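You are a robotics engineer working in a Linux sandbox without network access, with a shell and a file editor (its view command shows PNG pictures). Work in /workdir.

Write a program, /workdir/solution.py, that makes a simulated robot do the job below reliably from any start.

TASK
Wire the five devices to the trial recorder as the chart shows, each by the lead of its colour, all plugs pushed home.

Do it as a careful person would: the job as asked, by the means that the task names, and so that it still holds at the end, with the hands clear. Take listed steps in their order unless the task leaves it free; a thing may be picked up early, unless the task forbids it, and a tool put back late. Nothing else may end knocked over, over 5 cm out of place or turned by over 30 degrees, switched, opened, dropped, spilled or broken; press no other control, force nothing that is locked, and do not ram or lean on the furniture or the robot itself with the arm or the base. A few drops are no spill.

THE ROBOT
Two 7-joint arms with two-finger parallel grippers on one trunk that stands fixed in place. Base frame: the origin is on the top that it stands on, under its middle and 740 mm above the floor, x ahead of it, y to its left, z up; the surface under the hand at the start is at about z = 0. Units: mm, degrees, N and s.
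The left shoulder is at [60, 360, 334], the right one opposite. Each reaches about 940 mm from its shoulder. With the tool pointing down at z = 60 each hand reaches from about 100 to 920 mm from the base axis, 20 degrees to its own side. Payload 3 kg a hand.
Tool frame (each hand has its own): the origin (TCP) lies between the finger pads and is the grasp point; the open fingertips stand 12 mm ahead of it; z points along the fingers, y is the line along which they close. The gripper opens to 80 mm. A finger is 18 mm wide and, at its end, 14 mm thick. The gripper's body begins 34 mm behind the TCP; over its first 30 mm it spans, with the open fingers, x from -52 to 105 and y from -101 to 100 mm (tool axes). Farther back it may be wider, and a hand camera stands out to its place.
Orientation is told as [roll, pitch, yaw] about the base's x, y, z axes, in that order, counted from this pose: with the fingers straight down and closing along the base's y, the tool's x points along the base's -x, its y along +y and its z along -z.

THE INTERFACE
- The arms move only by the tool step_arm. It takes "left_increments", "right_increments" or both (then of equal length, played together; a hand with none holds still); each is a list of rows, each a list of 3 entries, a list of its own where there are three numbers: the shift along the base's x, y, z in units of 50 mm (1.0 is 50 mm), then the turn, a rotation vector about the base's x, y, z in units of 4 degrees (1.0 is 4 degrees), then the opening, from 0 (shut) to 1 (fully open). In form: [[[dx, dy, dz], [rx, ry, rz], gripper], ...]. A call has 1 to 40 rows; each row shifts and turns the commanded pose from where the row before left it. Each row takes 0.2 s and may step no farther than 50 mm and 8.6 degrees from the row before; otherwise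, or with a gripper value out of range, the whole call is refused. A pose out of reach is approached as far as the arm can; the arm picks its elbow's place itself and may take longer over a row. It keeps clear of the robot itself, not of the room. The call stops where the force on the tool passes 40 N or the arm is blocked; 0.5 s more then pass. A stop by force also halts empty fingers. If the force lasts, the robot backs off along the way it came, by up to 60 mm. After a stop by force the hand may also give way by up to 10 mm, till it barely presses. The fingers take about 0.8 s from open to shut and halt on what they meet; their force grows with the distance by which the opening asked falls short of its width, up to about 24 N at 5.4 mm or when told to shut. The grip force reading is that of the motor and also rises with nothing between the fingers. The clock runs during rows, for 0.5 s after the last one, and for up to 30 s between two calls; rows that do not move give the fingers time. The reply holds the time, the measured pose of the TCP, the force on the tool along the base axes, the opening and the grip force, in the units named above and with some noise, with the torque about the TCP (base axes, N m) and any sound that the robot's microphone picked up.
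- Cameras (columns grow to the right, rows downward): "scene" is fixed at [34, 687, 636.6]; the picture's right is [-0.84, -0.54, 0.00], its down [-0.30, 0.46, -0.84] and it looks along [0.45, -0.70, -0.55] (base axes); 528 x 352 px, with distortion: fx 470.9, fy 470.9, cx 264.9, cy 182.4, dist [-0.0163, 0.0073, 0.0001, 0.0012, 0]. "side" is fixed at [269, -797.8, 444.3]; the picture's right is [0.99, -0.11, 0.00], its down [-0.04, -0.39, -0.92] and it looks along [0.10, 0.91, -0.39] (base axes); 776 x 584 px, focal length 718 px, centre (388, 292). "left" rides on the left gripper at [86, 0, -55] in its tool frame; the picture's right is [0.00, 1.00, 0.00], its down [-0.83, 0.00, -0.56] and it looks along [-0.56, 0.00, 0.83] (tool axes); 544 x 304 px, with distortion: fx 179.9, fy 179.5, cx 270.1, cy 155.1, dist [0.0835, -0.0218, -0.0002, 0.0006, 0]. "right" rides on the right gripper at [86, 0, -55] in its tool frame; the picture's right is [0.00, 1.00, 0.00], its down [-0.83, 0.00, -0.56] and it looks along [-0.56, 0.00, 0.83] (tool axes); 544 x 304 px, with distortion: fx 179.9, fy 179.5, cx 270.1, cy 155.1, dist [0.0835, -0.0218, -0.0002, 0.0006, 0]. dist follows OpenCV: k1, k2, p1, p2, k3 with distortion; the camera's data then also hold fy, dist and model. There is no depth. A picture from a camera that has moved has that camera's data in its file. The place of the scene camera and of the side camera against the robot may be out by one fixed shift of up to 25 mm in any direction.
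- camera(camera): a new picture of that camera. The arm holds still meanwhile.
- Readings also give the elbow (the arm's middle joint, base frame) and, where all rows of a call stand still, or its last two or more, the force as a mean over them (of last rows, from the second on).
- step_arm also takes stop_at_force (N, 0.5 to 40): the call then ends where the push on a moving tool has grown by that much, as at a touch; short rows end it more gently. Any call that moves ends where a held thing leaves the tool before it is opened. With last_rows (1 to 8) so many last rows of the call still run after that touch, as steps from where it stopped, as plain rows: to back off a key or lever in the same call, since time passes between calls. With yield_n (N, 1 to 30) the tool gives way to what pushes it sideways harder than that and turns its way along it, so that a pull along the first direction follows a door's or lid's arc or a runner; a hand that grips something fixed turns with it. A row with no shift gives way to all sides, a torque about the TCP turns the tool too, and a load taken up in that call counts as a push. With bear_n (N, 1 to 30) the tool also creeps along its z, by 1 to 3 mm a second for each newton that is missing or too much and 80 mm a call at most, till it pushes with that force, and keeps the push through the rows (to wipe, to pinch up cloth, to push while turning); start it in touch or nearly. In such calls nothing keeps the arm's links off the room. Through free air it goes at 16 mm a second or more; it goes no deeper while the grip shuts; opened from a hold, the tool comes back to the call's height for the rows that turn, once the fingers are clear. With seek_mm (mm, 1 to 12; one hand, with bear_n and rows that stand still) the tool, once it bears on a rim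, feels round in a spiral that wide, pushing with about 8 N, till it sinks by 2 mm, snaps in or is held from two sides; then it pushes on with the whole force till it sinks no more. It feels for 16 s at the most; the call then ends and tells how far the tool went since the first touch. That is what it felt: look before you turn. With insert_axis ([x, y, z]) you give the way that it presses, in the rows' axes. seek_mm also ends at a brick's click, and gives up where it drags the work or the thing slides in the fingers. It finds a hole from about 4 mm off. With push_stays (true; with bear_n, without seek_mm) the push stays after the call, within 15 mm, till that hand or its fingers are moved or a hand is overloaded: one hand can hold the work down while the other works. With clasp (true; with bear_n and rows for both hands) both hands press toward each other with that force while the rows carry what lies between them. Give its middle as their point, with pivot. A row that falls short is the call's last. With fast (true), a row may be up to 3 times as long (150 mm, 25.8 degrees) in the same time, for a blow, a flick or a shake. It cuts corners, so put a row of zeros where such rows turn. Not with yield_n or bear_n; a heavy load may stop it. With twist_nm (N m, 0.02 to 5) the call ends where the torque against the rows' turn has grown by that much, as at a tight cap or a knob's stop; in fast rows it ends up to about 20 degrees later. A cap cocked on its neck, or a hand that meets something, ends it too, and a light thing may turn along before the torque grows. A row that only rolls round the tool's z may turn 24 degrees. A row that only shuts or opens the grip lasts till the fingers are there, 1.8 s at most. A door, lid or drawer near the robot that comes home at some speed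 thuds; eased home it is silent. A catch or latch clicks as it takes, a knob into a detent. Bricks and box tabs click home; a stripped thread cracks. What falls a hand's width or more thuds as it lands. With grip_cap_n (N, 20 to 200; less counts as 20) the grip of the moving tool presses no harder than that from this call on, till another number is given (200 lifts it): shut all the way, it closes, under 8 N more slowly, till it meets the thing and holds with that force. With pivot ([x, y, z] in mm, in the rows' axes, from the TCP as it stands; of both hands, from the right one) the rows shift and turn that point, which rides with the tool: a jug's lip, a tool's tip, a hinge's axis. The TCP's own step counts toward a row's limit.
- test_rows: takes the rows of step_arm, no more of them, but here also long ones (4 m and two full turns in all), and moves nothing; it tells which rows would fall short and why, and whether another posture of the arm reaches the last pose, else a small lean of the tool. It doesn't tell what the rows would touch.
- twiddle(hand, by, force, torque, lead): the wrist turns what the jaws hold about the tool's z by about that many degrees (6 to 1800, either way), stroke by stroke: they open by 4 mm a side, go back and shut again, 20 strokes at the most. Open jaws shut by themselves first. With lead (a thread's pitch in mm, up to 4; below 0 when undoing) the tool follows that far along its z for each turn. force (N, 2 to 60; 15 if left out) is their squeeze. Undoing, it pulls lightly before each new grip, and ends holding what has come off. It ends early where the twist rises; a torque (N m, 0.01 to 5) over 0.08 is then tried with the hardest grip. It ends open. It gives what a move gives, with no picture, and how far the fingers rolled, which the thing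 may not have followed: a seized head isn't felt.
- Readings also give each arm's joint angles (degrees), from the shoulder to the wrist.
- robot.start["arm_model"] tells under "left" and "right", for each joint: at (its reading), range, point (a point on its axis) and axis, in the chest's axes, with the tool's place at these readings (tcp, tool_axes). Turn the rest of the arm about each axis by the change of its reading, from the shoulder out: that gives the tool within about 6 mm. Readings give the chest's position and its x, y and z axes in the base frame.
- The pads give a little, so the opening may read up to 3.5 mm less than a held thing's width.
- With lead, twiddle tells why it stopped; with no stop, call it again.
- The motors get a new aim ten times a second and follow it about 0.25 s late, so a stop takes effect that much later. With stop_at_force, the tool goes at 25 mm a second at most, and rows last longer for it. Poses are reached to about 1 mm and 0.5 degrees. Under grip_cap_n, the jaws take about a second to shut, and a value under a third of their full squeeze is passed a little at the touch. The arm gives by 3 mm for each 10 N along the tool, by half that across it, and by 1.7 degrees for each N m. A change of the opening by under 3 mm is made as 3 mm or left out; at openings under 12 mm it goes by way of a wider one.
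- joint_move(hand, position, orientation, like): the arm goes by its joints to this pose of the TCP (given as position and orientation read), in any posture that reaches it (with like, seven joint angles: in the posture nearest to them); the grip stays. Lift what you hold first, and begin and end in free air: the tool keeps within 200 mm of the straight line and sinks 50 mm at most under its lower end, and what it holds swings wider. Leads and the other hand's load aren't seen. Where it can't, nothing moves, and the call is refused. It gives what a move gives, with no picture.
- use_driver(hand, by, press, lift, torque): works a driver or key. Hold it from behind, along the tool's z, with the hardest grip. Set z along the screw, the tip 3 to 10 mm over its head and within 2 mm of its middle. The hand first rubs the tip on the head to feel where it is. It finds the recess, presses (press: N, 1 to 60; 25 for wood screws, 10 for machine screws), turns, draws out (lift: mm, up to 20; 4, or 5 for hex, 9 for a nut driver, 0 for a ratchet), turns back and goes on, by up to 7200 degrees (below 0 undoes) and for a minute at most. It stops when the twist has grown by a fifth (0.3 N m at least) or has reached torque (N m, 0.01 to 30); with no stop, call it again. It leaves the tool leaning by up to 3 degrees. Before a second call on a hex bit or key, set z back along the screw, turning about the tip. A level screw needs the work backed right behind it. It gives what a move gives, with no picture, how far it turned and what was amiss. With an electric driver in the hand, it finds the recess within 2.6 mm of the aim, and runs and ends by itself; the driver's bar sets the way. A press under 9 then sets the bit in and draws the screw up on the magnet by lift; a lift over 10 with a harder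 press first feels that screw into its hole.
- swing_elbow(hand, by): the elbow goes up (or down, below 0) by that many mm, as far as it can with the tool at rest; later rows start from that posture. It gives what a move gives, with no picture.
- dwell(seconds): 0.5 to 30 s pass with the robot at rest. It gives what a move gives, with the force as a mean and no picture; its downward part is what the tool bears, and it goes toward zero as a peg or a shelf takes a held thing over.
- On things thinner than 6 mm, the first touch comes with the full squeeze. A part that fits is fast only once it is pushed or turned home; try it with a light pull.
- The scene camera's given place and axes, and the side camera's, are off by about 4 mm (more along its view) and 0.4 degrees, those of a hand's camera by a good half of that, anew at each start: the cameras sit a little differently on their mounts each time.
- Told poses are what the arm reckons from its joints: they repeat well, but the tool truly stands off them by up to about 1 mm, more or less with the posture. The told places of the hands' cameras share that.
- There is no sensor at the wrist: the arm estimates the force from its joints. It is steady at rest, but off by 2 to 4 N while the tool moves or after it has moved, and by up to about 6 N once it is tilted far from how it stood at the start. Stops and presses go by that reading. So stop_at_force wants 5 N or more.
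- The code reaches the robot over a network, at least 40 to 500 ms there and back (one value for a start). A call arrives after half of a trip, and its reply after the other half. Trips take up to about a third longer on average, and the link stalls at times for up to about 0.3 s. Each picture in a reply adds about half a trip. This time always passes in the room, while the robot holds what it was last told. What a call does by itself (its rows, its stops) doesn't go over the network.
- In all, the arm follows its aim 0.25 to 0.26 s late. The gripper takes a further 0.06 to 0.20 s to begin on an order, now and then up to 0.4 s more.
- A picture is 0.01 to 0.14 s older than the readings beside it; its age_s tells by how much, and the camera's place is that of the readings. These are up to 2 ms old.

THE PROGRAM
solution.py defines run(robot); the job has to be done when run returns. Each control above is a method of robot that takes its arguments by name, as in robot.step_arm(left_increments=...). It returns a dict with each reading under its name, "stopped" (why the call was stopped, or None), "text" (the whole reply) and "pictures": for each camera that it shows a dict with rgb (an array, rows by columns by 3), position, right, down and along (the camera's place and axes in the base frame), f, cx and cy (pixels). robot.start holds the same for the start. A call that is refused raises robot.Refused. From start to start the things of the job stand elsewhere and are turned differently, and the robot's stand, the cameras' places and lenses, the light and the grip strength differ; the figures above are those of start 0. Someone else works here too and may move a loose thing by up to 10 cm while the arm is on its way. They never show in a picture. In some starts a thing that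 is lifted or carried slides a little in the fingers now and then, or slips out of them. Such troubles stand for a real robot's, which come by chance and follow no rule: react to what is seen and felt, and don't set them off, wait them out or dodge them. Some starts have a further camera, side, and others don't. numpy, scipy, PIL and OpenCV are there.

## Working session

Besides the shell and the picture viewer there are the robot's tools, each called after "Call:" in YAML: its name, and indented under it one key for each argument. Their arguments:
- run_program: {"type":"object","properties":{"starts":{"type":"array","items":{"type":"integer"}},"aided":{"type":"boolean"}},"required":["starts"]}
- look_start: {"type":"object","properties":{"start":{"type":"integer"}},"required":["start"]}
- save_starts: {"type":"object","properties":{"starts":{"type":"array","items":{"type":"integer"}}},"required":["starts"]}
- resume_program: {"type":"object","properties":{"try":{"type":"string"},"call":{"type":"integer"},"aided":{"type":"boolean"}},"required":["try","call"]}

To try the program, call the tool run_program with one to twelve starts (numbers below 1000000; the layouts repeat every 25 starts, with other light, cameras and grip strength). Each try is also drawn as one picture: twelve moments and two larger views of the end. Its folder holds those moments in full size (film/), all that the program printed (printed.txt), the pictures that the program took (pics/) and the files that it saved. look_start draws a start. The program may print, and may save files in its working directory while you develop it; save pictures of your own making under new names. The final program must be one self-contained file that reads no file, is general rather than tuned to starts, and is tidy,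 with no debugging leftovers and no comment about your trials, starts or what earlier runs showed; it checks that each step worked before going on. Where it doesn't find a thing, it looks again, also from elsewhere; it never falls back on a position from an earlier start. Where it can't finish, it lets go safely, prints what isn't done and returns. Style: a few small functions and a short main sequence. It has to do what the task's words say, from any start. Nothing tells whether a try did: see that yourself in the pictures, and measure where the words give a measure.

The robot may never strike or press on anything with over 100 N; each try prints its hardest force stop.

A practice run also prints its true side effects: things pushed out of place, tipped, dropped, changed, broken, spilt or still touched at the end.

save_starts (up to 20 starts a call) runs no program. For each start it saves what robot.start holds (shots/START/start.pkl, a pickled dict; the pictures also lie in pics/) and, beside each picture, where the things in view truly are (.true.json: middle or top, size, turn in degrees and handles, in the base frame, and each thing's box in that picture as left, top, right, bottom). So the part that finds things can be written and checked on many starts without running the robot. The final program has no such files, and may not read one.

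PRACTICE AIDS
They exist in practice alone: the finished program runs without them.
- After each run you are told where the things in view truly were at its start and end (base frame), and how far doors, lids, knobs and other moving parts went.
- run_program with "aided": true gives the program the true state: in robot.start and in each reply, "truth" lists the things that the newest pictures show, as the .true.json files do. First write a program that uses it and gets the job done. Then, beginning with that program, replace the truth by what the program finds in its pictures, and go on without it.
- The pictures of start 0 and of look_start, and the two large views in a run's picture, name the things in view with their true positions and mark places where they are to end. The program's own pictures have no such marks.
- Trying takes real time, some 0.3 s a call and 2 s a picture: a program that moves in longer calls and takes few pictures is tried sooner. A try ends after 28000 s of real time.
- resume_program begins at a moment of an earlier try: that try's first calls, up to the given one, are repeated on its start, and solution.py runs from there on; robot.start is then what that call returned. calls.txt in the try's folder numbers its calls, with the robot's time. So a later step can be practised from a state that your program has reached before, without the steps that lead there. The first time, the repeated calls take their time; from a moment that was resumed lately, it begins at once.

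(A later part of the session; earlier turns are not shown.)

```bash
cd /workdir && cat p3.py
```

```text
# ---------------------------------------------------------------- handling one plug

def hover(bench, grasp):
    """Brings the hand over the grasp, with the plug in sight of its camera."""
    hand, ahead = grasp.hand, heading(grasp.pose.yaw)
    at = grasp.pose.at + max(0, (grasp.plug.at - grasp.pose.at) @ ahead - 35) * ahead
    pose = lane(bench, Pose(at, attitude(grasp.pose.yaw, max(10, grasp.lean))))
    hand.opening = grasp.opening
    hand.go(aloft(bench, pose), pose)


def aim(bench, grasp):
    """Corrects the grasp from a close look; None if the plug isn't there any more."""
    hand, plug = grasp.hand, grasp.plug
    for _ in range(3):
        hover(bench, grasp)
        if grasp.hold > 110:
            return grasp
        view = hand.look()
        seen = fit_plug(view, bench.visible(view), plug.colour, grasp.plug.at)
        if seen.fit < 0.7 or np.linalg.norm(seen.at - plug.at) > 18:
            return grasp if grasp.width == CORD else None
        bench.loose = bench.others(plug) + [seen]
        bench.map_cords(bench.views + [view])
        hovered, grasp = grasp, best_grasp(bench, list(grasps(bench, seen, [hand])), grasp.socket)
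        if grasp is None or abs(wrap(seen.yaw - hovered.plug.yaw)) < 20:
            return grasp
    return None


def tip_over(bench, hand, colour, spot):
    """Rolls the plug that was laid here on its narrow side flat, with the edge of the shut fingertips on its top."""
    kind, side = KIND[colour], (-1) ** sum(laid == colour for laid, _ in bench.laid)
    hand.opening = 0.0
    hand.go(lane(bench, Pose(spot, attitude(0, 10))))
    view = hand.look()
    for plug in find_plugs(view, bench.visible(view), colour):
        if np.linalg.norm(plug.at - spot) < 35 and (kind is SQUARE or plug.at[2] == kind.width / 2):
            across, yaw = side * heading(plug.yaw + 90), (plug.yaw + 45) % 90 - 45
            half = 9 if abs(across @ heading(yaw)) > 0.5 else 14
            foot = pinch(plug.at * [1, 1, 0] + (kind.height / 2 + half - 5) * across, yaw, 0)
            arc = [foot.moved((kind.width + 1) * (np.sin(a) * across + np.cos(a) * UP)) for a in np.radians([-12, 5, 25, 45, 55])]
            hand.go(arc[0].moved(10 * UP), step=20)
            hand.go(*arc, step=4, stop_at_force=25)
            hand.shift(25 * UP)
            return let_go(bench, hand, 0)


def take(bench, grasp):
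    """Takes the plug and lifts it, or only drags it clear by its cord.  Gives the grasp as it came
    out, or None with the hand empty."""
    hand, pose, kind = grasp.hand, grasp.pose, KIND[grasp.plug.colour]
    hand.opening = opening = grasp.opening
    hand.go(lane(bench, pose), pose.moved(20 * UP), step=25)
    hand.go(pose, step=8, stop_at_force=14)
    if np.linalg.norm(hand.at - pose.at) < 4:
        hand.set_opening(0)
        width, held = hand.read("grip_width"), grasp._replace(pose=Pose(hand.at, pose.axes))
        if grasp.width != CORD and abs(width - kind.height + 0.7) < 1.2 and not kind.round:
            held = held._replace(width=kind.height, direct=False)
        out = held.pose.moved(5 * UP + grasp.back)
        holds = max(1.2, held.width - 2.8) < width < (5.6 if held.width == CORD else held.width - 0.5 * kind.round)
        if holds and grasp.hold > SHORT_HOLD:
            hand.go(out, step=20, stop_at_force=7)
            opening = RELEASE
        elif holds:
            if hand.go(out, lane(bench, out, 90 if held.direct else 45), step=20, **GENTLY):
                return held
            if hand.read("grip_width") > 1:
                hand.go(Pose(np.r_[(hand.at + pose.at)[:2] / 2, pose.at[2] + 3], pose.axes), step=10, **GENTLY)
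    let_go(bench, hand, opening)
    return None


def let_go(bench, hand, opening):
    """Opens the fingers and rises.  If a cord hangs on them, gives it slack and sweeps along the row to shed it."""
    hand.set_opening(opening)
    low = hand.pose.moved([-10, 0, 22])
    for sweep in (0, 130, -260, 0):
        if hand.go(low, aloft(bench, low), step=25, stop_at_force=8):
            return
        hand.opening = 60.0
        slack = 50 * heading(bearing(hand.read("ft_force") + [3, 0, 0])) + [0, sweep, 0]
        low = lane(bench, Pose(hand.at + slack, attitude(0, 15)), 55)


def lay(bench, grasp, spot):
    """Lays the plug down on this spot, turned toward the row as far as the wrist allows.  One that
    stands on its narrow side keeps its heading, since a bend in its cord would hold it upright."""
    hand, flip = grasp.hand, 180 * (grasp.skew == 180)
    bench.laid.append((grasp.plug.colour, spot))
    yaw = grasp.pose.yaw if on_edge(grasp) else -80 * np.sign(grasp.plug.yaw) if flip else 0
    between = spot - (grasp.hold - BODY / 2) * heading(yaw + flip) + min(grasp.width / 2, grasp.plug.at[2]) * UP
    pose = pinch(between, yaw, grasp.lean)
    height = pose.at[2] + 2
    if not hand.go(lane(bench, pose, max(hand.at[2], 45)), step=20, **GENTLY):
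        pose = Pose(0.8 * hand.at + 0.2 * grasp.pose.at, hand.pose.axes)
    hand.go(lane(bench, pose, height), step=10, **GENTLY)
    let_go(bench, hand, RELEASE + 12 * on_edge(grasp))
    if on_edge(grasp):
        tip_over(bench, hand, grasp.plug.colour, spot)


def push(hand, limit, most=28):
    """Pushes toward the row in small steps, giving way sideways; True once the plug snaps."""
    while "snap" not in hand.reply.get("heard", ""):
        force = hand.read("ft_force")
        if force[0] < -most or hand.at[0] > limit or not hand.shift([2.5, *(0.2 * force[1:])]):
            return "snap" in hand.reply.get("heard", "")
    return True


def ease_off(hand):
    """Takes the load off the arm, which has given way to it."""
    hand.shift([0.3 * min(hand.read("ft_force")[0], 0), 0, 0])


def plug_in(bench, grasp):
    """Carries the plug to its socket, feels it in and pushes; False if it is still in the hand."""
    hand, socket, kind = grasp.hand, grasp.socket, KIND[grasp.plug.colour]
    seated = seated_pose(bench, grasp, socket)
    ready = seated.moved([-kind.tip - 6, 0, 0])
    if not hand.go(lane(bench, ready, 90), lane(bench, ready, ready.at[2]), step=20, **GENTLY):
        return False
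    hand.go(ready, step=20)
    for reach in (5, 8):
        hand.go(ready)
        if hand.read("grip_width") < kind.width - 4 or np.linalg.norm(hand.at - ready.at) > 4:
            break
        hand.play([STILL] * 2, bear_n=14, seek_mm=reach, insert_axis=[1, 0, 0])
        engaged = hand.at[0] > seated.at[0] - kind.tip / 2 - 2 and np.linalg.norm((hand.at - seated.at)[1:]) < 4.5
        snapped = push(hand, seated.at[0] + 7, 28 if engaged else 20)
        ease_off(hand)
        if snapped:
            bench.home[socket] = None
        if engaged or snapped:
            let_go(bench, hand, kind.width + 12)
            return True
        hand.shift([ready.at[0] - hand.at[0], 0, 0])
    hand.go(ready.moved([-4, 0, 0]), lane(bench, ready), step=15)
    return False


def pull_out(bench, hands, hand, socket):
    """With the fingers at the back of a plug that sticks askew: draws it out and lays it down."""
    colour, (x, y, z), mouth = CHART[socket.label], hand.at, bench.mouth(socket)
    kind = KIND[colour]
    hand.set_opening(kind.width + 16)
    hand.go(Pose(np.array([min(x + 20, mouth[0] - 30), (y + mouth[1]) / 2, z]), hand.pose.axes), step=6, **GENTLY)
    hand.set_opening(0)
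    hand.go(hand.pose.moved([-kind.tip - 5, 0, 0]), step=10)
    hand.heard = ""     # this plug's pop is no sign that another has come loose
    hand.go(lane(bench, hand.pose), step=20, **GENTLY)
    plug = Plug(colour, np.r_[hand.at[:2], kind.height / 2], 0, 1, bench.views[0])
    held = Grasp(0, hand, plug, hand.pose, 0, 22, 26, kind.width, 0, np.zeros(3), socket, False)
    lay(bench, held, free_spot(bench, hands, held))


def press_home(bench, hands, socket):
    """Pushes a plug that sits in its socket from behind, the fingers on either side of its sleeve.
    One that won't go home is taken out, to be put in anew."""
    kind, stop = KIND[CHART[socket.label]], Pose(bench.mouth(socket) + [-44, 0, 6], attitude(0, 22))
    hand, behind = min(hands, key=lambda h: h.strain(stop)), stop.moved([-kind.tip / 2 - 6, 0, 0])
    make_way(hands, hand)
    hand.opening = 24.0
    hand.go(aloft(bench, behind), lane(bench, behind), step=25)
    looked = bench.home.pop(socket, None)
    for _ in range(2):
        if not hand.go(behind, step=10, **GENTLY):
            break
        hand.set_opening(10)
        hand.go(stop, step=5, stop_at_force=6)
        home = push(hand, stop.at[0] + 4, 14 if kind.round else 28) or hand.at[0] > stop.at[0] - 2
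        ease_off(hand)
        if home:
            bench.home[socket] = looked
            break
    else:
        return pull_out(bench, hands, hand, socket)
    let_go(bench, hand, 24)


def handle(bench, hands, grasp):
    """Plugs the chosen plug in, or else lays it where it can be taken better."""
    make_way(hands, grasp.hand)
    aimed = aim(bench, grasp)
    bench.tried.append(aimed or grasp)
    held = aimed and take(bench, aimed)
    if held and held.direct and plug_in(bench, held):
        bench.tried = [old for old in bench.tried if old.plug.colour != held.plug.colour]
    elif held:
        lay(bench, held, free_spot(bench, hands, held))


# ---------------------------------------------------------------- the main sequence

def make_way(hands, busy):
    for hand in hands:
        if hand is not busy:
            hand.rise(*PARKED)


def look_for_row(hands):
    """Calibrates the cameras on pictures taken along the row, and finds the row in them."""
    shots = {hand: [] for hand in hands}
    for x, z in ((430, 125), (400, 140), (370, 125)):
        for hand in hands:
            make_way(hands, hand)
            hand.rise(x - 30, 330)
            shots[hand].append(hand.shoot())
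            for y in (330, 190, 50):
                hand.rise(x, y, z, 5)
                shots[hand].append(hand.shoot())
            hand.camera = CAMERA_AT + camera_offset([shot[0] for shot in shots[hand]])
        row = find_row([hand.place(*shot) for hand in hands for shot in shots[hand][-3:]])
        if row is not None:
            return row
    return None


def look_over(bench, hands, outlook):
    """A view from each hand that gets to this outlook."""
    for hand in sorted(hands, key=lambda h: h.at[2]):
        hand.opening = 80.0
        if not hand.rise(*outlook):
            let_go(bench, hand, 80)
            hand.rise(*OUTLOOKS[0])
    return [hand.look() for hand in hands if hand.at[2] > outlook[2] - 20]


def survey(bench, hands):
    """Finds all ten plugs, from further places if need be, and checks that the seated ones are still
    home.  False if the table could not be seen."""
    views, seated = look_over(bench, hands, OUTLOOKS[0]), len(bench.home)
    if len(views) < len(hands):
        return False
    bench.check_sockets(views)
    if any("pop" in hand.heard for hand in hands) and len(bench.home) == seated:
        bench.home.clear()
    for hand in hands:
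        hand.heard = ""
    bench.find_loose(views)
    for outlook in OUTLOOKS[1:]:
        if len(bench.filled) + len(bench.loose) < len(SOCKETS):
            bench.find_loose(bench.views + look_over(bench, hands, outlook))
    return True


def wire(bench, hands):
    """Works until every plug is home or nothing more can be done."""
    presses = 0
    for _ in range(50):
        if not survey(bench, hands):
            continue
        unsure = [socket for socket in bench.filled if socket not in bench.home]
        if unsure and presses < 3:
            presses += 1
            for socket in unsure:
                press_home(bench, hands, socket)
        elif bench.loose and (grasp := choose(bench, hands)):
            presses = 0
            handle(bench, hands, grasp)
        else:
            return
    survey(bench, hands)


def run(robot):
    hands = [Hand(robot, "left"), Hand(robot, "right")]
    row = look_for_row(hands)
    if row is None:
        print("Not done: the sockets were not found, so nothing is wired.")
        return
    bench = Bench(row)
    wire(bench, hands)
    for socket in bench.filled:     # a tug on a cord can ease a plug out a little, so all are pressed once more
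        press_home(bench, hands, socket)
    wire(bench, hands)
    for socket in SOCKETS:
        if socket not in bench.home:
            print(f"Not done: the {CHART[socket.label]} plug is not home in the {socket.unit}'s {socket.label} socket.")
```

```bash
cd /workdir && cat p1.py && cat dev.py mk.sh t7.py top.py z.py
```

```text
"""Wires the five devices to the trial recorder, each by the lead of its colour.

Both hand cameras are calibrated on the finger pads and then find the row of sockets.  After
that the program repeats: look over the table, choose the plug that is easiest to take, and
either plug it in or first lay it where it can be taken properly.  Units are mm and degrees.
"""
from collections import namedtuple
from contextlib import suppress
from functools import cached_property
from itertools import combinations, permutations, product, takewhile

import cv2
import numpy as np
from scipy.ndimage import map_coordinates
from scipy.optimize import least_squares
from scipy.spatial import ConvexHull
from scipy.spatial.transform import Rotation
from scipy.special import expit

# ---------------------------------------------------------------- the equipment

Kind = namedtuple("Kind", "width height tip round hole")
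JACK = Kind(15.0, 15.0, 30.0, True, (7.5, 7.5))
SQUARE = Kind(17.0, 14.0, 13.0, False, (13.0, 10.5))
FLAT = Kind(21.0, 12.0, 9.0, False, (15.0, 6.0))
BODY, CORD = 32.0, 4.0      # the length of a plug's body, the thickness of a cord
LEAD = 440.0                # how far apart the fronts of a lead's two bodies can be drawn
KIND = {"green": JACK, "blue": SQUARE, "orange": SQUARE, "red": JACK, "black": FLAT}
# A colour's range of hue, and the saturation of a pixel that it half covers.
HUE = {"green": (50, 182, 0.27), "blue": (182, 260, 0.34), "orange": (11, 40, 0.38), "red": (-25, 11, 0.35)}
CHART = {"MIC": "green", "CAM": "blue", "HEAT": "orange", "STOP": "red", "SCREEN": "black"}

# A socket: its place along the row from the recorder's middle, and how far the hand has to
# lean back and how far back it has to hold the plug to stay clear of what stands above.
Socket = namedtuple("Socket", "unit label along lean hold")
SOCKETS = [Socket("device", "MIC", 355, 10, 16), Socket("device", "CAM", 270, 22, 26),
           Socket("device", "HEAT", 185, 16, 26), Socket("recorder", "HEAT", 96, 4, 16),
           Socket("recorder", "MIC", 48, 4, 16), Socket("recorder", "CAM", 0, 4, 16),
           Socket("recorder", "SCREEN", -48, 4, 16), Socket("recorder", "STOP", -96, 4, 16),
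           Socket("device", "STOP", -195, 16, 21), Socket("device", "SCREEN", -310, 10, 16)]
SOCKET_HEIGHT = 34.8
# Cases, lenses, posts, button and monitor, as boxes (low corner, high corner) along the row.
FITTINGS = np.array([[[0, -347, -9], [90, 392, 63]], [[0, 248, 110], [90, 292, 158]],
                     [[14, 160, 0], [90, 380, 202]], [[14, -220, 0], [90, -170, 95]],
                     [[28, -392, 0], [90, -228, 178]], [[115, -330, 0], [330, 330, 350]]], float)

# ---------------------------------------------------------------- the hand

DOWN = np.diag([-1.0, 1.0, -1.0])
UP = np.array([0.0, 0.0, 1.0])
CAMERA_AT = np.array([86.0, 0.0, -55.0])
CAMERA_AXES = np.array([[0, 1, 0], [-0.8272, 0, -0.5619], [-0.5619, 0, 0.8272]])
FINGER_ROW = 196        # the fingers show in the picture from this row on
PAD_OUTLINE = np.array([[6.6, 41, 10.6], [6.6, 50.8, 10.6], [6.6, 50.8, -3.8],
                        [-13.2, 50.8, -3.8], [-13.2, 41, -3.8]])
STILL = (np.zeros(3), np.zeros(3))
SHORT_HOLD = 70        # held by its cord this near, a plug can still be carried
RELEASE = 32           # from this opening on a cord no longer clings between the fingers
ALL_CLEAR = 270        # from this height on the hand can swing without meeting the equipment
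GENTLY = {"stop_at_force": 10}
# Where each hand goes to look over the table: ahead, to its own side, up, and its lean.
OUTLOOKS = [(410, 190, 280, -20), (390, 130, 180, -5), (400, 340, 180, -5)]
PARKED = (380, 560, 300, -20)       # far enough out for the other hand to reach across

Plug = namedtuple("Plug", "colour at yaw fit view")      # at: the middle of its body
# A grasp is direct if the plug can go into its socket as it is held; else it is only laid elsewhere.
# back: the shift that first draws it out from under other cords.
Grasp = namedtuple("Grasp", "cost hand plug pose skew lean hold width opening back socket direct")


def heading(yaw):
    return np.array([np.cos(np.radians(yaw)), np.sin(np.radians(yaw)), 0.0])


def turned(yaw):
    return np.array([heading(yaw), heading(yaw + 90), UP])


def bearing(direction):
    return np.degrees(np.arctan2(direction[1], direction[0]))


def wrap(angle):
    return (angle + 180) % 360 - 180


def attitude(yaw=0.0, lean=0.0):
    """Tool axes with the camera behind the fingers and the fingers leaning ahead."""
    return Rotation.from_euler("ZY", [yaw, -lean], degrees=True).as_matrix() @ DOWN


class Pose(namedtuple("Pose", "at axes")):
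    @property
    def yaw(self):
        return bearing(np.cross(self.axes[:, 1], UP))

    def moved(self, by):
        return Pose(self.at + by, self.axes)


# ---------------------------------------------------------------- seeing

class View:
    """A hand camera's picture together with the place that it was taken from."""

    def __init__(self, picture, position, axes):
        self.picture, self.rgb, self.at, self.axes = picture, picture["rgb"], position, axes
        self.close = position[2] < 200
        self.oblique = abs(TABLE[..., 1] - position[1]) > 1.15 * position[2]

    @cached_property
    def masks(self):
        return colour_masks(self)

    def project(self, points):
        c = self.picture
        k1, k2, p1, p2, _ = c["dist"]
        q = (np.asarray(points, float) - self.at) @ self.axes.T
        depth = np.maximum(q[..., 2], np.hypot(q[..., 0], q[..., 1]) / 1.75)
        x, y = q[..., 0] / depth, q[..., 1] / depth
        r2 = x * x + y * y
        gain = 1 + k1 * r2 + k2 * r2 * r2
        u = x * gain + 2 * p1 * x * y + p2 * (r2 + 2 * x * x)
        v = y * gain + 2 * p2 * x * y + p1 * (r2 + 2 * y * y)
        return np.stack([c["f"] * u + c["cx"], c["fy"] * v + c["cy"]], -1)

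    def sample(self, image, points):
        """The image's values at a sheet of points in space; zero outside the picture."""
        uv = self.project(points).astype(np.float32)
        return cv2.remap(image, uv[..., 0], uv[..., 1], cv2.INTER_LINEAR)

    def cover(self, solids, grow=0):
        """The pixels that these convex solids cover."""
        mask = np.zeros(self.rgb.shape[:2], np.uint8)
        for corners in solids:
            cv2.fillConvexPoly(mask, cv2.convexHull(self.project(corners).round().astype(np.int32)), 1)
        return cv2.dilate(mask, np.ones((2 * grow + 1,) * 2, np.uint8)) > 0


def sheet(xs, ys, zs):
    """A two-dimensional grid of points; one of the three coordinates is a single number."""
    return np.stack(np.meshgrid(xs, ys, zs, indexing="ij"), -1).squeeze().astype(float)


TABLE = sheet(np.arange(150, 600, 2.0), np.arange(-560, 560, 2.0), 0)


def corners(low, high):
    return np.array(list(product(*zip(low, high))), float)


def camera_offset(pictures):
    """Where the camera truly sits on the hand, from the outline of the open pads."""
    greys = [cv2.GaussianBlur(p["rgb"].max(2).astype(np.float32), (0, 0), 0.8) for p in pictures]
    grey = np.max([g / np.median(g[170:260, 140:400]) for g in greys], 0)
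    steps = np.linspace(0.2, 0.8, 7)[:, None]
    points = np.concatenate([a + steps * (b - a) for a, b in zip(PAD_OUTLINE, PAD_OUTLINE[1:])])
    tangents = np.repeat(np.diff(PAD_OUTLINE, axis=0), len(steps), 0)
    points, tangents = np.r_[points, points * [1, -1, 1]], np.r_[tangents, tangents * [-1, 1, -1]]

    def outline(offset):
        view = View(pictures[0], CAMERA_AT + offset, CAMERA_AXES)
        uv = view.project(points)
        d = view.project(points + 0.01 * tangents) - uv
        return uv, np.c_[d[:, 1], -d[:, 0]] / np.linalg.norm(d, axis=1, keepdims=True)

    def contrast(uv, normal, half):
        outer, inner = (map_coordinates(grey, (uv + s * normal).T[::-1], order=1) for s in (half, -half))
        return (np.minimum(outer, 0.9) - inner).T

    tries = np.array(list(product(range(-6, 7), range(-6, 7), range(-14, 15, 2)))) @ CAMERA_AXES
    offset = max(tries, key=lambda t: contrast(*outline(t), 2.5).sum())
    for reach in (3, 2, 2):
        uv, normal = outline(offset)
        near = uv[:, None] + np.arange(-reach, reach, 0.1)[:, None] * normal[:, None]
        edge = near[np.arange(len(uv)), contrast(near, normal[:, None], 1.0).argmax(1)]
        offset = least_squares(lambda t: ((outline(t)[0] - edge) * normal).sum(1), offset,
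                               loss="soft_l1", f_scale=0.3).x
    return offset


def match_hole(view, place, kind):
    """The middle of the socket's hole near this place, and how well its shape matches."""
    step, (width, height) = 0.25, kind.hole
    ys, zs = np.arange(-20, 20, step), np.arange(-16, 16, step)
    patch = view.sample(view.rgb, place + sheet(0, ys, zs)).mean(2).astype(np.float32)
    a, b = np.meshgrid(*(np.arange(-s / 2 - 3.5, s / 2 + 3.6, step) for s in kind.hole), indexing="ij")
    rim = np.hypot(a, b) - width / 2 if kind.round else np.maximum(abs(a) - width / 2, abs(b) - height / 2)
    match = cv2.matchTemplate(patch, np.tanh(rim).astype(np.float32), cv2.TM_CCOEFF_NORMED)
    i, j = np.unravel_index(match.argmax(), match.shape)
    ray = place + [0, ys[i] - a[0, 0], zs[j] - b[0, 0]] - view.at
    return view.at + ray * (SOCKET_HEIGHT - view.at[2]) / ray[2], match.max()


def find_row(views):
    """The foot of the recorder's middle socket, or None unless the sockets show as expected."""
    along = np.array([[0, s.along, SOCKET_HEIGHT] for s in SOCKETS])
    origins = sheet(np.arange(440, 600, 1.5), np.arange(-250, 250, 1.5), 0)
    places = origins[:, :, None] + along
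    total = count = 0
    for view in views:
        grey = np.log(view.rgb.mean(2) + 10).astype(np.float32)
        spots = (cv2.GaussianBlur(grey, (0, 0), 7) - cv2.GaussianBlur(grey, (0, 0), 2)).clip(-1, 0.4)
        ahead = abs(places[..., 1] - view.at[1]) < 130
        total = total + ahead * map_coordinates(spots, view.project(places).T[::-1], order=1).T
        count = count + ahead
    score = (total / np.maximum(count, 1)).sum(-1)
    origin = origins[np.unravel_index(score.argmax(), score.shape)]
    found = []
    for socket, offset in zip(SOCKETS, along):
        view = min(views, key=lambda v: abs(v.at[1] - origin[1] - offset[1]))
        place, match = match_hole(view, origin + offset, KIND[CHART[socket.label]])
        if match > 0.8:
            found.append(place - offset)
    return np.median(found, 0) if len(found) >= 8 else None


def colour_masks(view):
    """For each lead, how much each pixel has its colour (0 to 1)."""
    rgb = cv2.GaussianBlur(view.rgb.astype(np.float32), (0, 0), 0.6)
    table = rgb[:FINGER_ROW, 130:410].reshape(-1, 3)
    table = table[table.sum(1) >= np.median(table.sum(1))]
    hue, saturation, value = cv2.split(cv2.cvtColor(rgb / np.median(table, 0), cv2.COLOR_RGB2HSV))
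    hue = np.where(hue > 300, hue - 360, hue)
    size = int(40 * view.picture["f"] / view.at[2]) | 1
    shade = value / cv2.blur(cv2.morphologyEx(value, cv2.MORPH_CLOSE, np.ones((size, size))), (size, size))
    masks = {colour: np.clip(saturation / half - 0.5, 0, 1) * (hue > low) * (hue <= high)
             for colour, (low, high, half) in HUE.items()}
    masks["black"] = np.clip((0.64 - shade) / 0.26, 0, 1) * np.clip((0.5 - saturation) / 0.15, 0, 1)
    return {colour: mask.astype(np.float32) for colour, mask in masks.items()}


def rod(start, end, radius):
    return np.array([[x, *(radius * heading(a)[:2])] for x in (start, end) for a in range(0, 360, 30)])


def shape(kind):
    """The corners of a plug's body, of its sleeve, of the first piece of its cord and of its tip."""
    half = np.array([BODY, kind.width, kind.height]) / 2
    body = rod(-half[0], half[0], half[1]) if kind.round else corners(-half, half)
    return body, rod(-26, -16, 3.5), rod(-38, -26, 2), rod(16, 16 + kind.tip, kind.hole[0] / 2 - 1)


SHAPE = {colour: shape(kind) for colour, kind in KIND.items()}


def solids(colour, at, yaw):
    """The parts of a plug.  If its middle is as high as half its width, it stands on its narrow side."""
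    axes = turned(yaw)[[0, 2, 1]] if at[2] == KIND[colour].width / 2 else turned(yaw)
    return [at + solid @ axes for solid in SHAPE[colour]]


def comparison(view, visible, colour, near):
    """A function that draws a plug about here and gives it with the picture's own pixels."""
    window = view.cover([near + corners([-38, -38, -7], [38, 38, 7])]) & visible
    window &= sum(mask for other, mask in view.masks.items() if other not in (colour, "black")) < 0.5
    if window.sum() > 5000:
        window[::2] = window[:, ::2] = False
    pixels, seen = np.argwhere(window)[:, ::-1], view.masks[colour][window]

    def draw(at, yaw):
        hulls = [ConvexHull(view.project(solid)).equations for solid in solids(colour, at, yaw)[:3]]
        outside = np.min([(edges[:, :2] @ pixels.T + edges[:, 2:]).max(0) for edges in hulls], 0)
        return expit(-outside / 0.6), seen

    return draw


def agreement(drawn, seen):
    return (drawn * np.minimum(drawn, seen)).sum() / ((drawn ** 2).sum() + 5)


def fit_plug(view, visible, colour, near):
    """The lying plug whose outline best explains the coloured patch near this place."""
    draw, kind = comparison(view, visible, colour, near), KIND[colour]

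    def residual(q, height):
        return np.r_[np.subtract(*draw([q[0], q[1], height], q[2])), 0.05 * (q[:2] - near[:2])]

    def refine(yaw, height):
        """A pose and its misfit, doubled if the sleeve that tells the plug's back from its front is not in sight."""
        result = least_squares(residual, np.r_[near[:2], yaw], x_scale=[1, 1, 4], ftol=1e-3, max_nfev=12, args=[height])
        at, yaw = np.r_[result.x[:2], height], wrap(result.x[2])
        sleeve = view.sample(visible.astype(np.float32), at - np.array([[[22], [28], [34]]]) * heading(yaw)).mean()
        return at, yaw, result.cost * (2 - sleeve) * (1 if height == kind.height / 2 else 1.3)

    fits = []
    for height in (kind.height / 2, kind.width / 2)[:2 if view.close and kind is FLAT else 1]:
        yaw = min(range(-180, 180, 20), key=lambda a: (residual(np.r_[near[:2], a], height) ** 2).sum())
        fits += [refine(yaw + turn, height) for turn in (0, 90, 180, 270)]
    at, yaw, _ = min(fits, key=lambda fit: fit[2])
    return Plug(colour, at, yaw, agreement(*draw(at, yaw)), view)


def find_plugs(view, visible, colour):
    """The loose plugs of this colour: patches on the table that are too thick to be cord."""
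    level = TABLE + 7 * UP
    thick = cv2.blur(view.sample(view.masks[colour] * visible, level), (7, 7))
    thick[view.oblique] = 0
    plugs = []
    while thick.max() > 0.55 and len(plugs) < 4:
        near = level[np.unravel_index((thick + cv2.GaussianBlur(thick, (0, 0), 3)).argmax(), thick.shape)]
        plugs.append(fit_plug(view, visible, colour, near))
        explained = view.sample(view.cover(solids(*plugs[-1][:3]), 2).astype(np.uint8), level) > 0
        thick[explained | (np.linalg.norm(level - near, axis=2) < 12)] = 0
    return [plug for plug in plugs if plug.fit > 0.65]


def trace_cord(plug):
    """The points of the cord behind a plug that show, each with its heading toward the plug and
    its distance from the body's front.  Where other cords hide it, it is taken to run on beneath."""
    masks, turns = plug.view.masks, np.arange(-36, 37, 3)
    own, hiding = (cv2.GaussianBlur(mask, (0, 0), 0.8) for mask in (masks[plug.colour], sum(masks.values())))
    at, yaw, points, misses = plug.at - 28 * heading(plug.yaw), plug.yaw, [], 0
    for distance in range(54, 230, 10):
        at = np.r_[at[:2], 3.5 if distance < 70 else CORD / 2]
        ahead = at - np.array([heading(yaw + turn) for turn in turns])[:, None] * np.arange(4, 19, 2)[:, None]
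        seen, hidden = (plug.view.sample(mask, ahead).mean(1) for mask in (own, hiding))
        best = ((seen + 0.05 * hidden + 0.02) * (1 - (turns / 80) ** 2)).argmax()
        yaw += turns[best]
        at = at - 10 * heading(yaw)
        misses = 0 if seen[best] > 0.05 else misses + (1 if hidden[best] < 0.2 else 0.25)
        if misses > 2:
            break
        if not misses:
            points.append((at, yaw, distance))
    return points


# ---- development hooks
import pickle as _pk, time as _time
_LOG = open("dev.txt", "w"); _EV = []; _N = [0]
def _say(*a): print(*a, file=_LOG, flush=True)
def _f(v): return "(" + ",".join("%.1f" % x for x in v) + ")"
_B = []
def _crowd(g): return crowding(_B[0].clutter(g.plug), g.pose, g.opening)
def _g(g):
    if g is None: return "None"
    return "%s %s %s yaw%.0f fit%.2f skew%d lean%d hold%d op%.0f c%d cost%.0f -> %s" % (g.hand.side, g.plug.colour, _f(g.plug.at[:2]), g.plug.yaw, g.plug.fit, g.skew, g.lean, g.hold, g.opening, _crowd(g), g.cost, ("" if g.direct else "~") + (g.socket.unit[:3] + g.socket.label if g.socket else "aside"))
def _wrap(name, after):
    f = globals()[name]
    def w(*a, **k):
        r = f(*a, **k); after(r, *a); return r
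    globals()[name] = w
_play = Hand.play
def _p(self, steps, **o):
    ok = _play(self, steps, **o); r = self.reply; _N[0] += 1
    if not ok or "heard" in r or len(steps) == 3 and steps[0][0].any():
        _say("   .t%.0f" % r["t"], _f(self.at), "F", _f(self.read("ft_force")), "w", self.read("grip_width"), r.get("heard", ""), (r["stopped"] or "")[:70])
    if ok and "short" in r["text"]: _say("   short t%.0f" % r["t"], _f(self.at), [l for l in r["text"].split("\n") if "short" in l][0][50:150])
    return ok
Hand.play = _p
_shoot = Hand.shoot
def _s(self):
    r = _shoot(self); _EV.append(("shot", self.side, (r[0], *r[1]), self.camera)); return r
Hand.shoot = _s
def _sv(r, b, *a):
    if not r: return _say(" * NOSURVEY", *[_f(h.at) for h in a[0]])
    _B[:] = [b]
    _say("SURVEY pic%d t%.0f" % (len(_EV) - len(b.views), a[0][0].reply["t"]), "home", len(b.home), "filled", len(b.filled), " ".join("%s(%.0f,%.0f,%.0f)" % (p.colour[:3], *p.at[:2], p.yaw) for p in b.loose))
    _say("  out", *sorted(o for o in _OUT if "None" not in o)); _OUT.clear()
    if len(b.views) > 2: _say(" * views%d found%d" % (len(b.views), len(b.loose) + len(b.filled)))
    _ST.append((len(_EV) - len(b.views), b.row, [SOCKETS.index(s) for s in b.filled], [SOCKETS.index(s) for s in b.home]))
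_ST = []
_wrap("survey", _sv)
_wrap("look_for_row", lambda r, h: _say("ROW", r, [_f(CAMERA_AXES @ (x.camera - CAMERA_AT)) for x in h]))
_wrap("aim", lambda r, b, g: (_say(" plan", _g(g)), _say(" aim pic%d" % (len(_EV) - 1), _g(r)), r and r.back.any() and _say(" * back%d" % np.linalg.norm(r.back))))
_wrap("take", lambda r, b, g: _say(" take", r and r.direct, g.hand.read("grip_width")))
_wrap("plug_in", lambda r, b, g: _say(" plug_in", r, "seated at", _f(seated_pose(b, g, g.socket).at), "HOME" if g.socket in b.home else "NOT HOME"))
_wrap("lay", lambda r, b, g, s: _say(" LAY", _f(s)))
_wrap("press_home", lambda r, b, h, s: _say(" PRESS", s.unit, s.label, s in b.home))
_wrap("pull_out", lambda r, *a: _say(" * PULLOUT"))
_wrap("tip_over", lambda r, *a: _say(" * TIP"))
_IH = []
_un = Hand.unfold
def _u(self, p):
    z, j = self.at[2], self.read("joint angles"); _un(self, p); k = self.read("joint angles")
    _say("   unfold", z, j.round(), k.round(), self.at.round())
    if z < 270 or np.linalg.norm(self.at - p.at) > 5 or abs(k[[2, 4]]).max() > 55: _say(" * UNFOLD%d" % z)
Hand.unfold = _u
_st = Bench.standing_out
def _sto(self, v, s):
    r = _st(self, v, s); _OUT.append("%s%s:%s" % (s.unit[0], s.label[:3], r)); return r
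Bench.standing_out = _sto
_OUT = []
_so = Hand.set_opening
def _o(self, o):
    _so(self, o)
    if o == 0: _say("   grip", _f(self.at), "w", self.read("grip_width"), "F", _f(self.read("ft_force")))
Hand.set_opening = _o
_rise = Hand.rise
def _r(self, *a):
    ok = _rise(self, *a); ok or _say(" * NORISE" + _f(self.at)); return ok
Hand.rise = _r
_run = run
def run(robot):
    t = _time.time()
    try: _run(robot)
    finally:
        _pk.dump((_EV, _ST, _IH), open("dev.pkl", "wb")); print("cycles", len(_ST), "calls", _N[0], "real %.0f" % (_time.time() - t))
#!/bin/bash
cd /workdir; cat p1.py p2.py p3.py > prog.py
if [ "$1" = final ]; then cp prog.py solution.py; else cat prog.py dev.py > solution.py; fi
python -c "import prog"
# first choices + evacuations on stored first surveys
from rp import *
import glob
for a in sys.argv[1:]:
    run,k=a.split(':'); b,V,EV=state(run,int(k)); t=time.time(); g=choose(b,hands); t=time.time()-t
    print(a,'%.1fs'%t,g_(g),[c[:3] for c in b.order], free_spot(b,hands,g)[:2] if g and not g.direct and g.width!=CORD else '')
# orthographic top views of surveys: python top.py 013_start3:last 013_start9:40 ...
from prog import *
import sys
from dv import shots
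def view(e):
    pic,at,axes=e[2]; return View(pic,at+axes@e[3],CAMERA_AXES@axes.T)
def top(EV,k,row,S=1.0,x0=160,half=430):
    G=sheet(np.arange(row[0]+10,x0,-1/S),np.arange(row[1]+half+20,row[1]-half+20,-1/S),8)
    V=[view(e) for e in EV[k:k+2]]; V.sort(key=lambda v:-v.at[1])
    a,b=[v.sample(v.rgb,G) for v in V]; m=(G[...,1]>(V[0].at[1]+V[1].at[1])/2)[...,None]
    a=a*(170/np.median(a.reshape(-1,3),0)); b=b*(170/np.median(b.reshape(-1,3),0))
    return np.ascontiguousarray(np.where(m,a,b).clip(0,255).astype(np.uint8)[...,::-1])
if __name__=='__main__':
    ims=[]; args=sys.argv[1:]; cols=2; S=.9
    if args[0].isdigit(): cols=int(args.pop(0)); S={1:1.4,2:.9,3:.62,4:.5}[cols]
    for a in args:
        run,ks=a.split(':'); EV,ST=shots(run)[:2]
        sel=[s for s in ST] if ks=='all' else [ST[-1] if k=='last' else [s for s in ST if s[0]<=int(k)][-1] for k in ks.split(',')]
        for st in sel:
            im=top(EV,st[0],st[1],S,st[1][0]-340); cv2.putText(im,'%s:%d'%(run.split('start')[-1],st[0]),(4,im.shape[0]-6),0,.55,(0,0,255),2); ims.append(im)
    h=min(i.shape[0] for i in ims); w=min(i.shape[1] for i in ims); ims=[cv2.copyMakeBorder(i[:h,:w],1,1,1,1,0) for i in ims]
    while len(ims)%cols: ims.append(0*ims[0])
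    cv2.imwrite('v/a.png',np.vstack([np.hstack(ims[i:i+cols]) for i in range(0,len(ims),cols)]))
from top import *
# z.py x0 x1 y0 y1 run:k ...
x0,x1,y0,y1=map(float,sys.argv[1:5]); ims=[]
for a in sys.argv[5:]:
    run,ks=a.split(':'); EV,ST=shots(run)[:2]
    for k in ks.split(','):
        k=int(k); S=380/(y1-y0)
        G=sheet(np.arange(x1,x0,-1/S),np.arange(y1,y0,-1/S),4)
        v=min([view(e) for e in EV[k:k+2]],key=lambda v:abs(v.at[1]-(y0+y1)/2))
        uv=v.project(G).astype(np.float32); im=np.ascontiguousarray(cv2.remap(v.rgb,uv[...,0],uv[...,1],cv2.INTER_CUBIC)[...,::-1])
        cv2.putText(im,'%s:%d'%(run.split('start')[-1],k),(4,im.shape[0]-6),0,.55,(0,0,255),2); ims.append(im)
while len(ims)%4: ims.append(0*ims[0])
cv2.imwrite('v/a.png',np.vstack([np.hstack(ims[i:i+4]) for i in range(0,len(ims),4)]))
```

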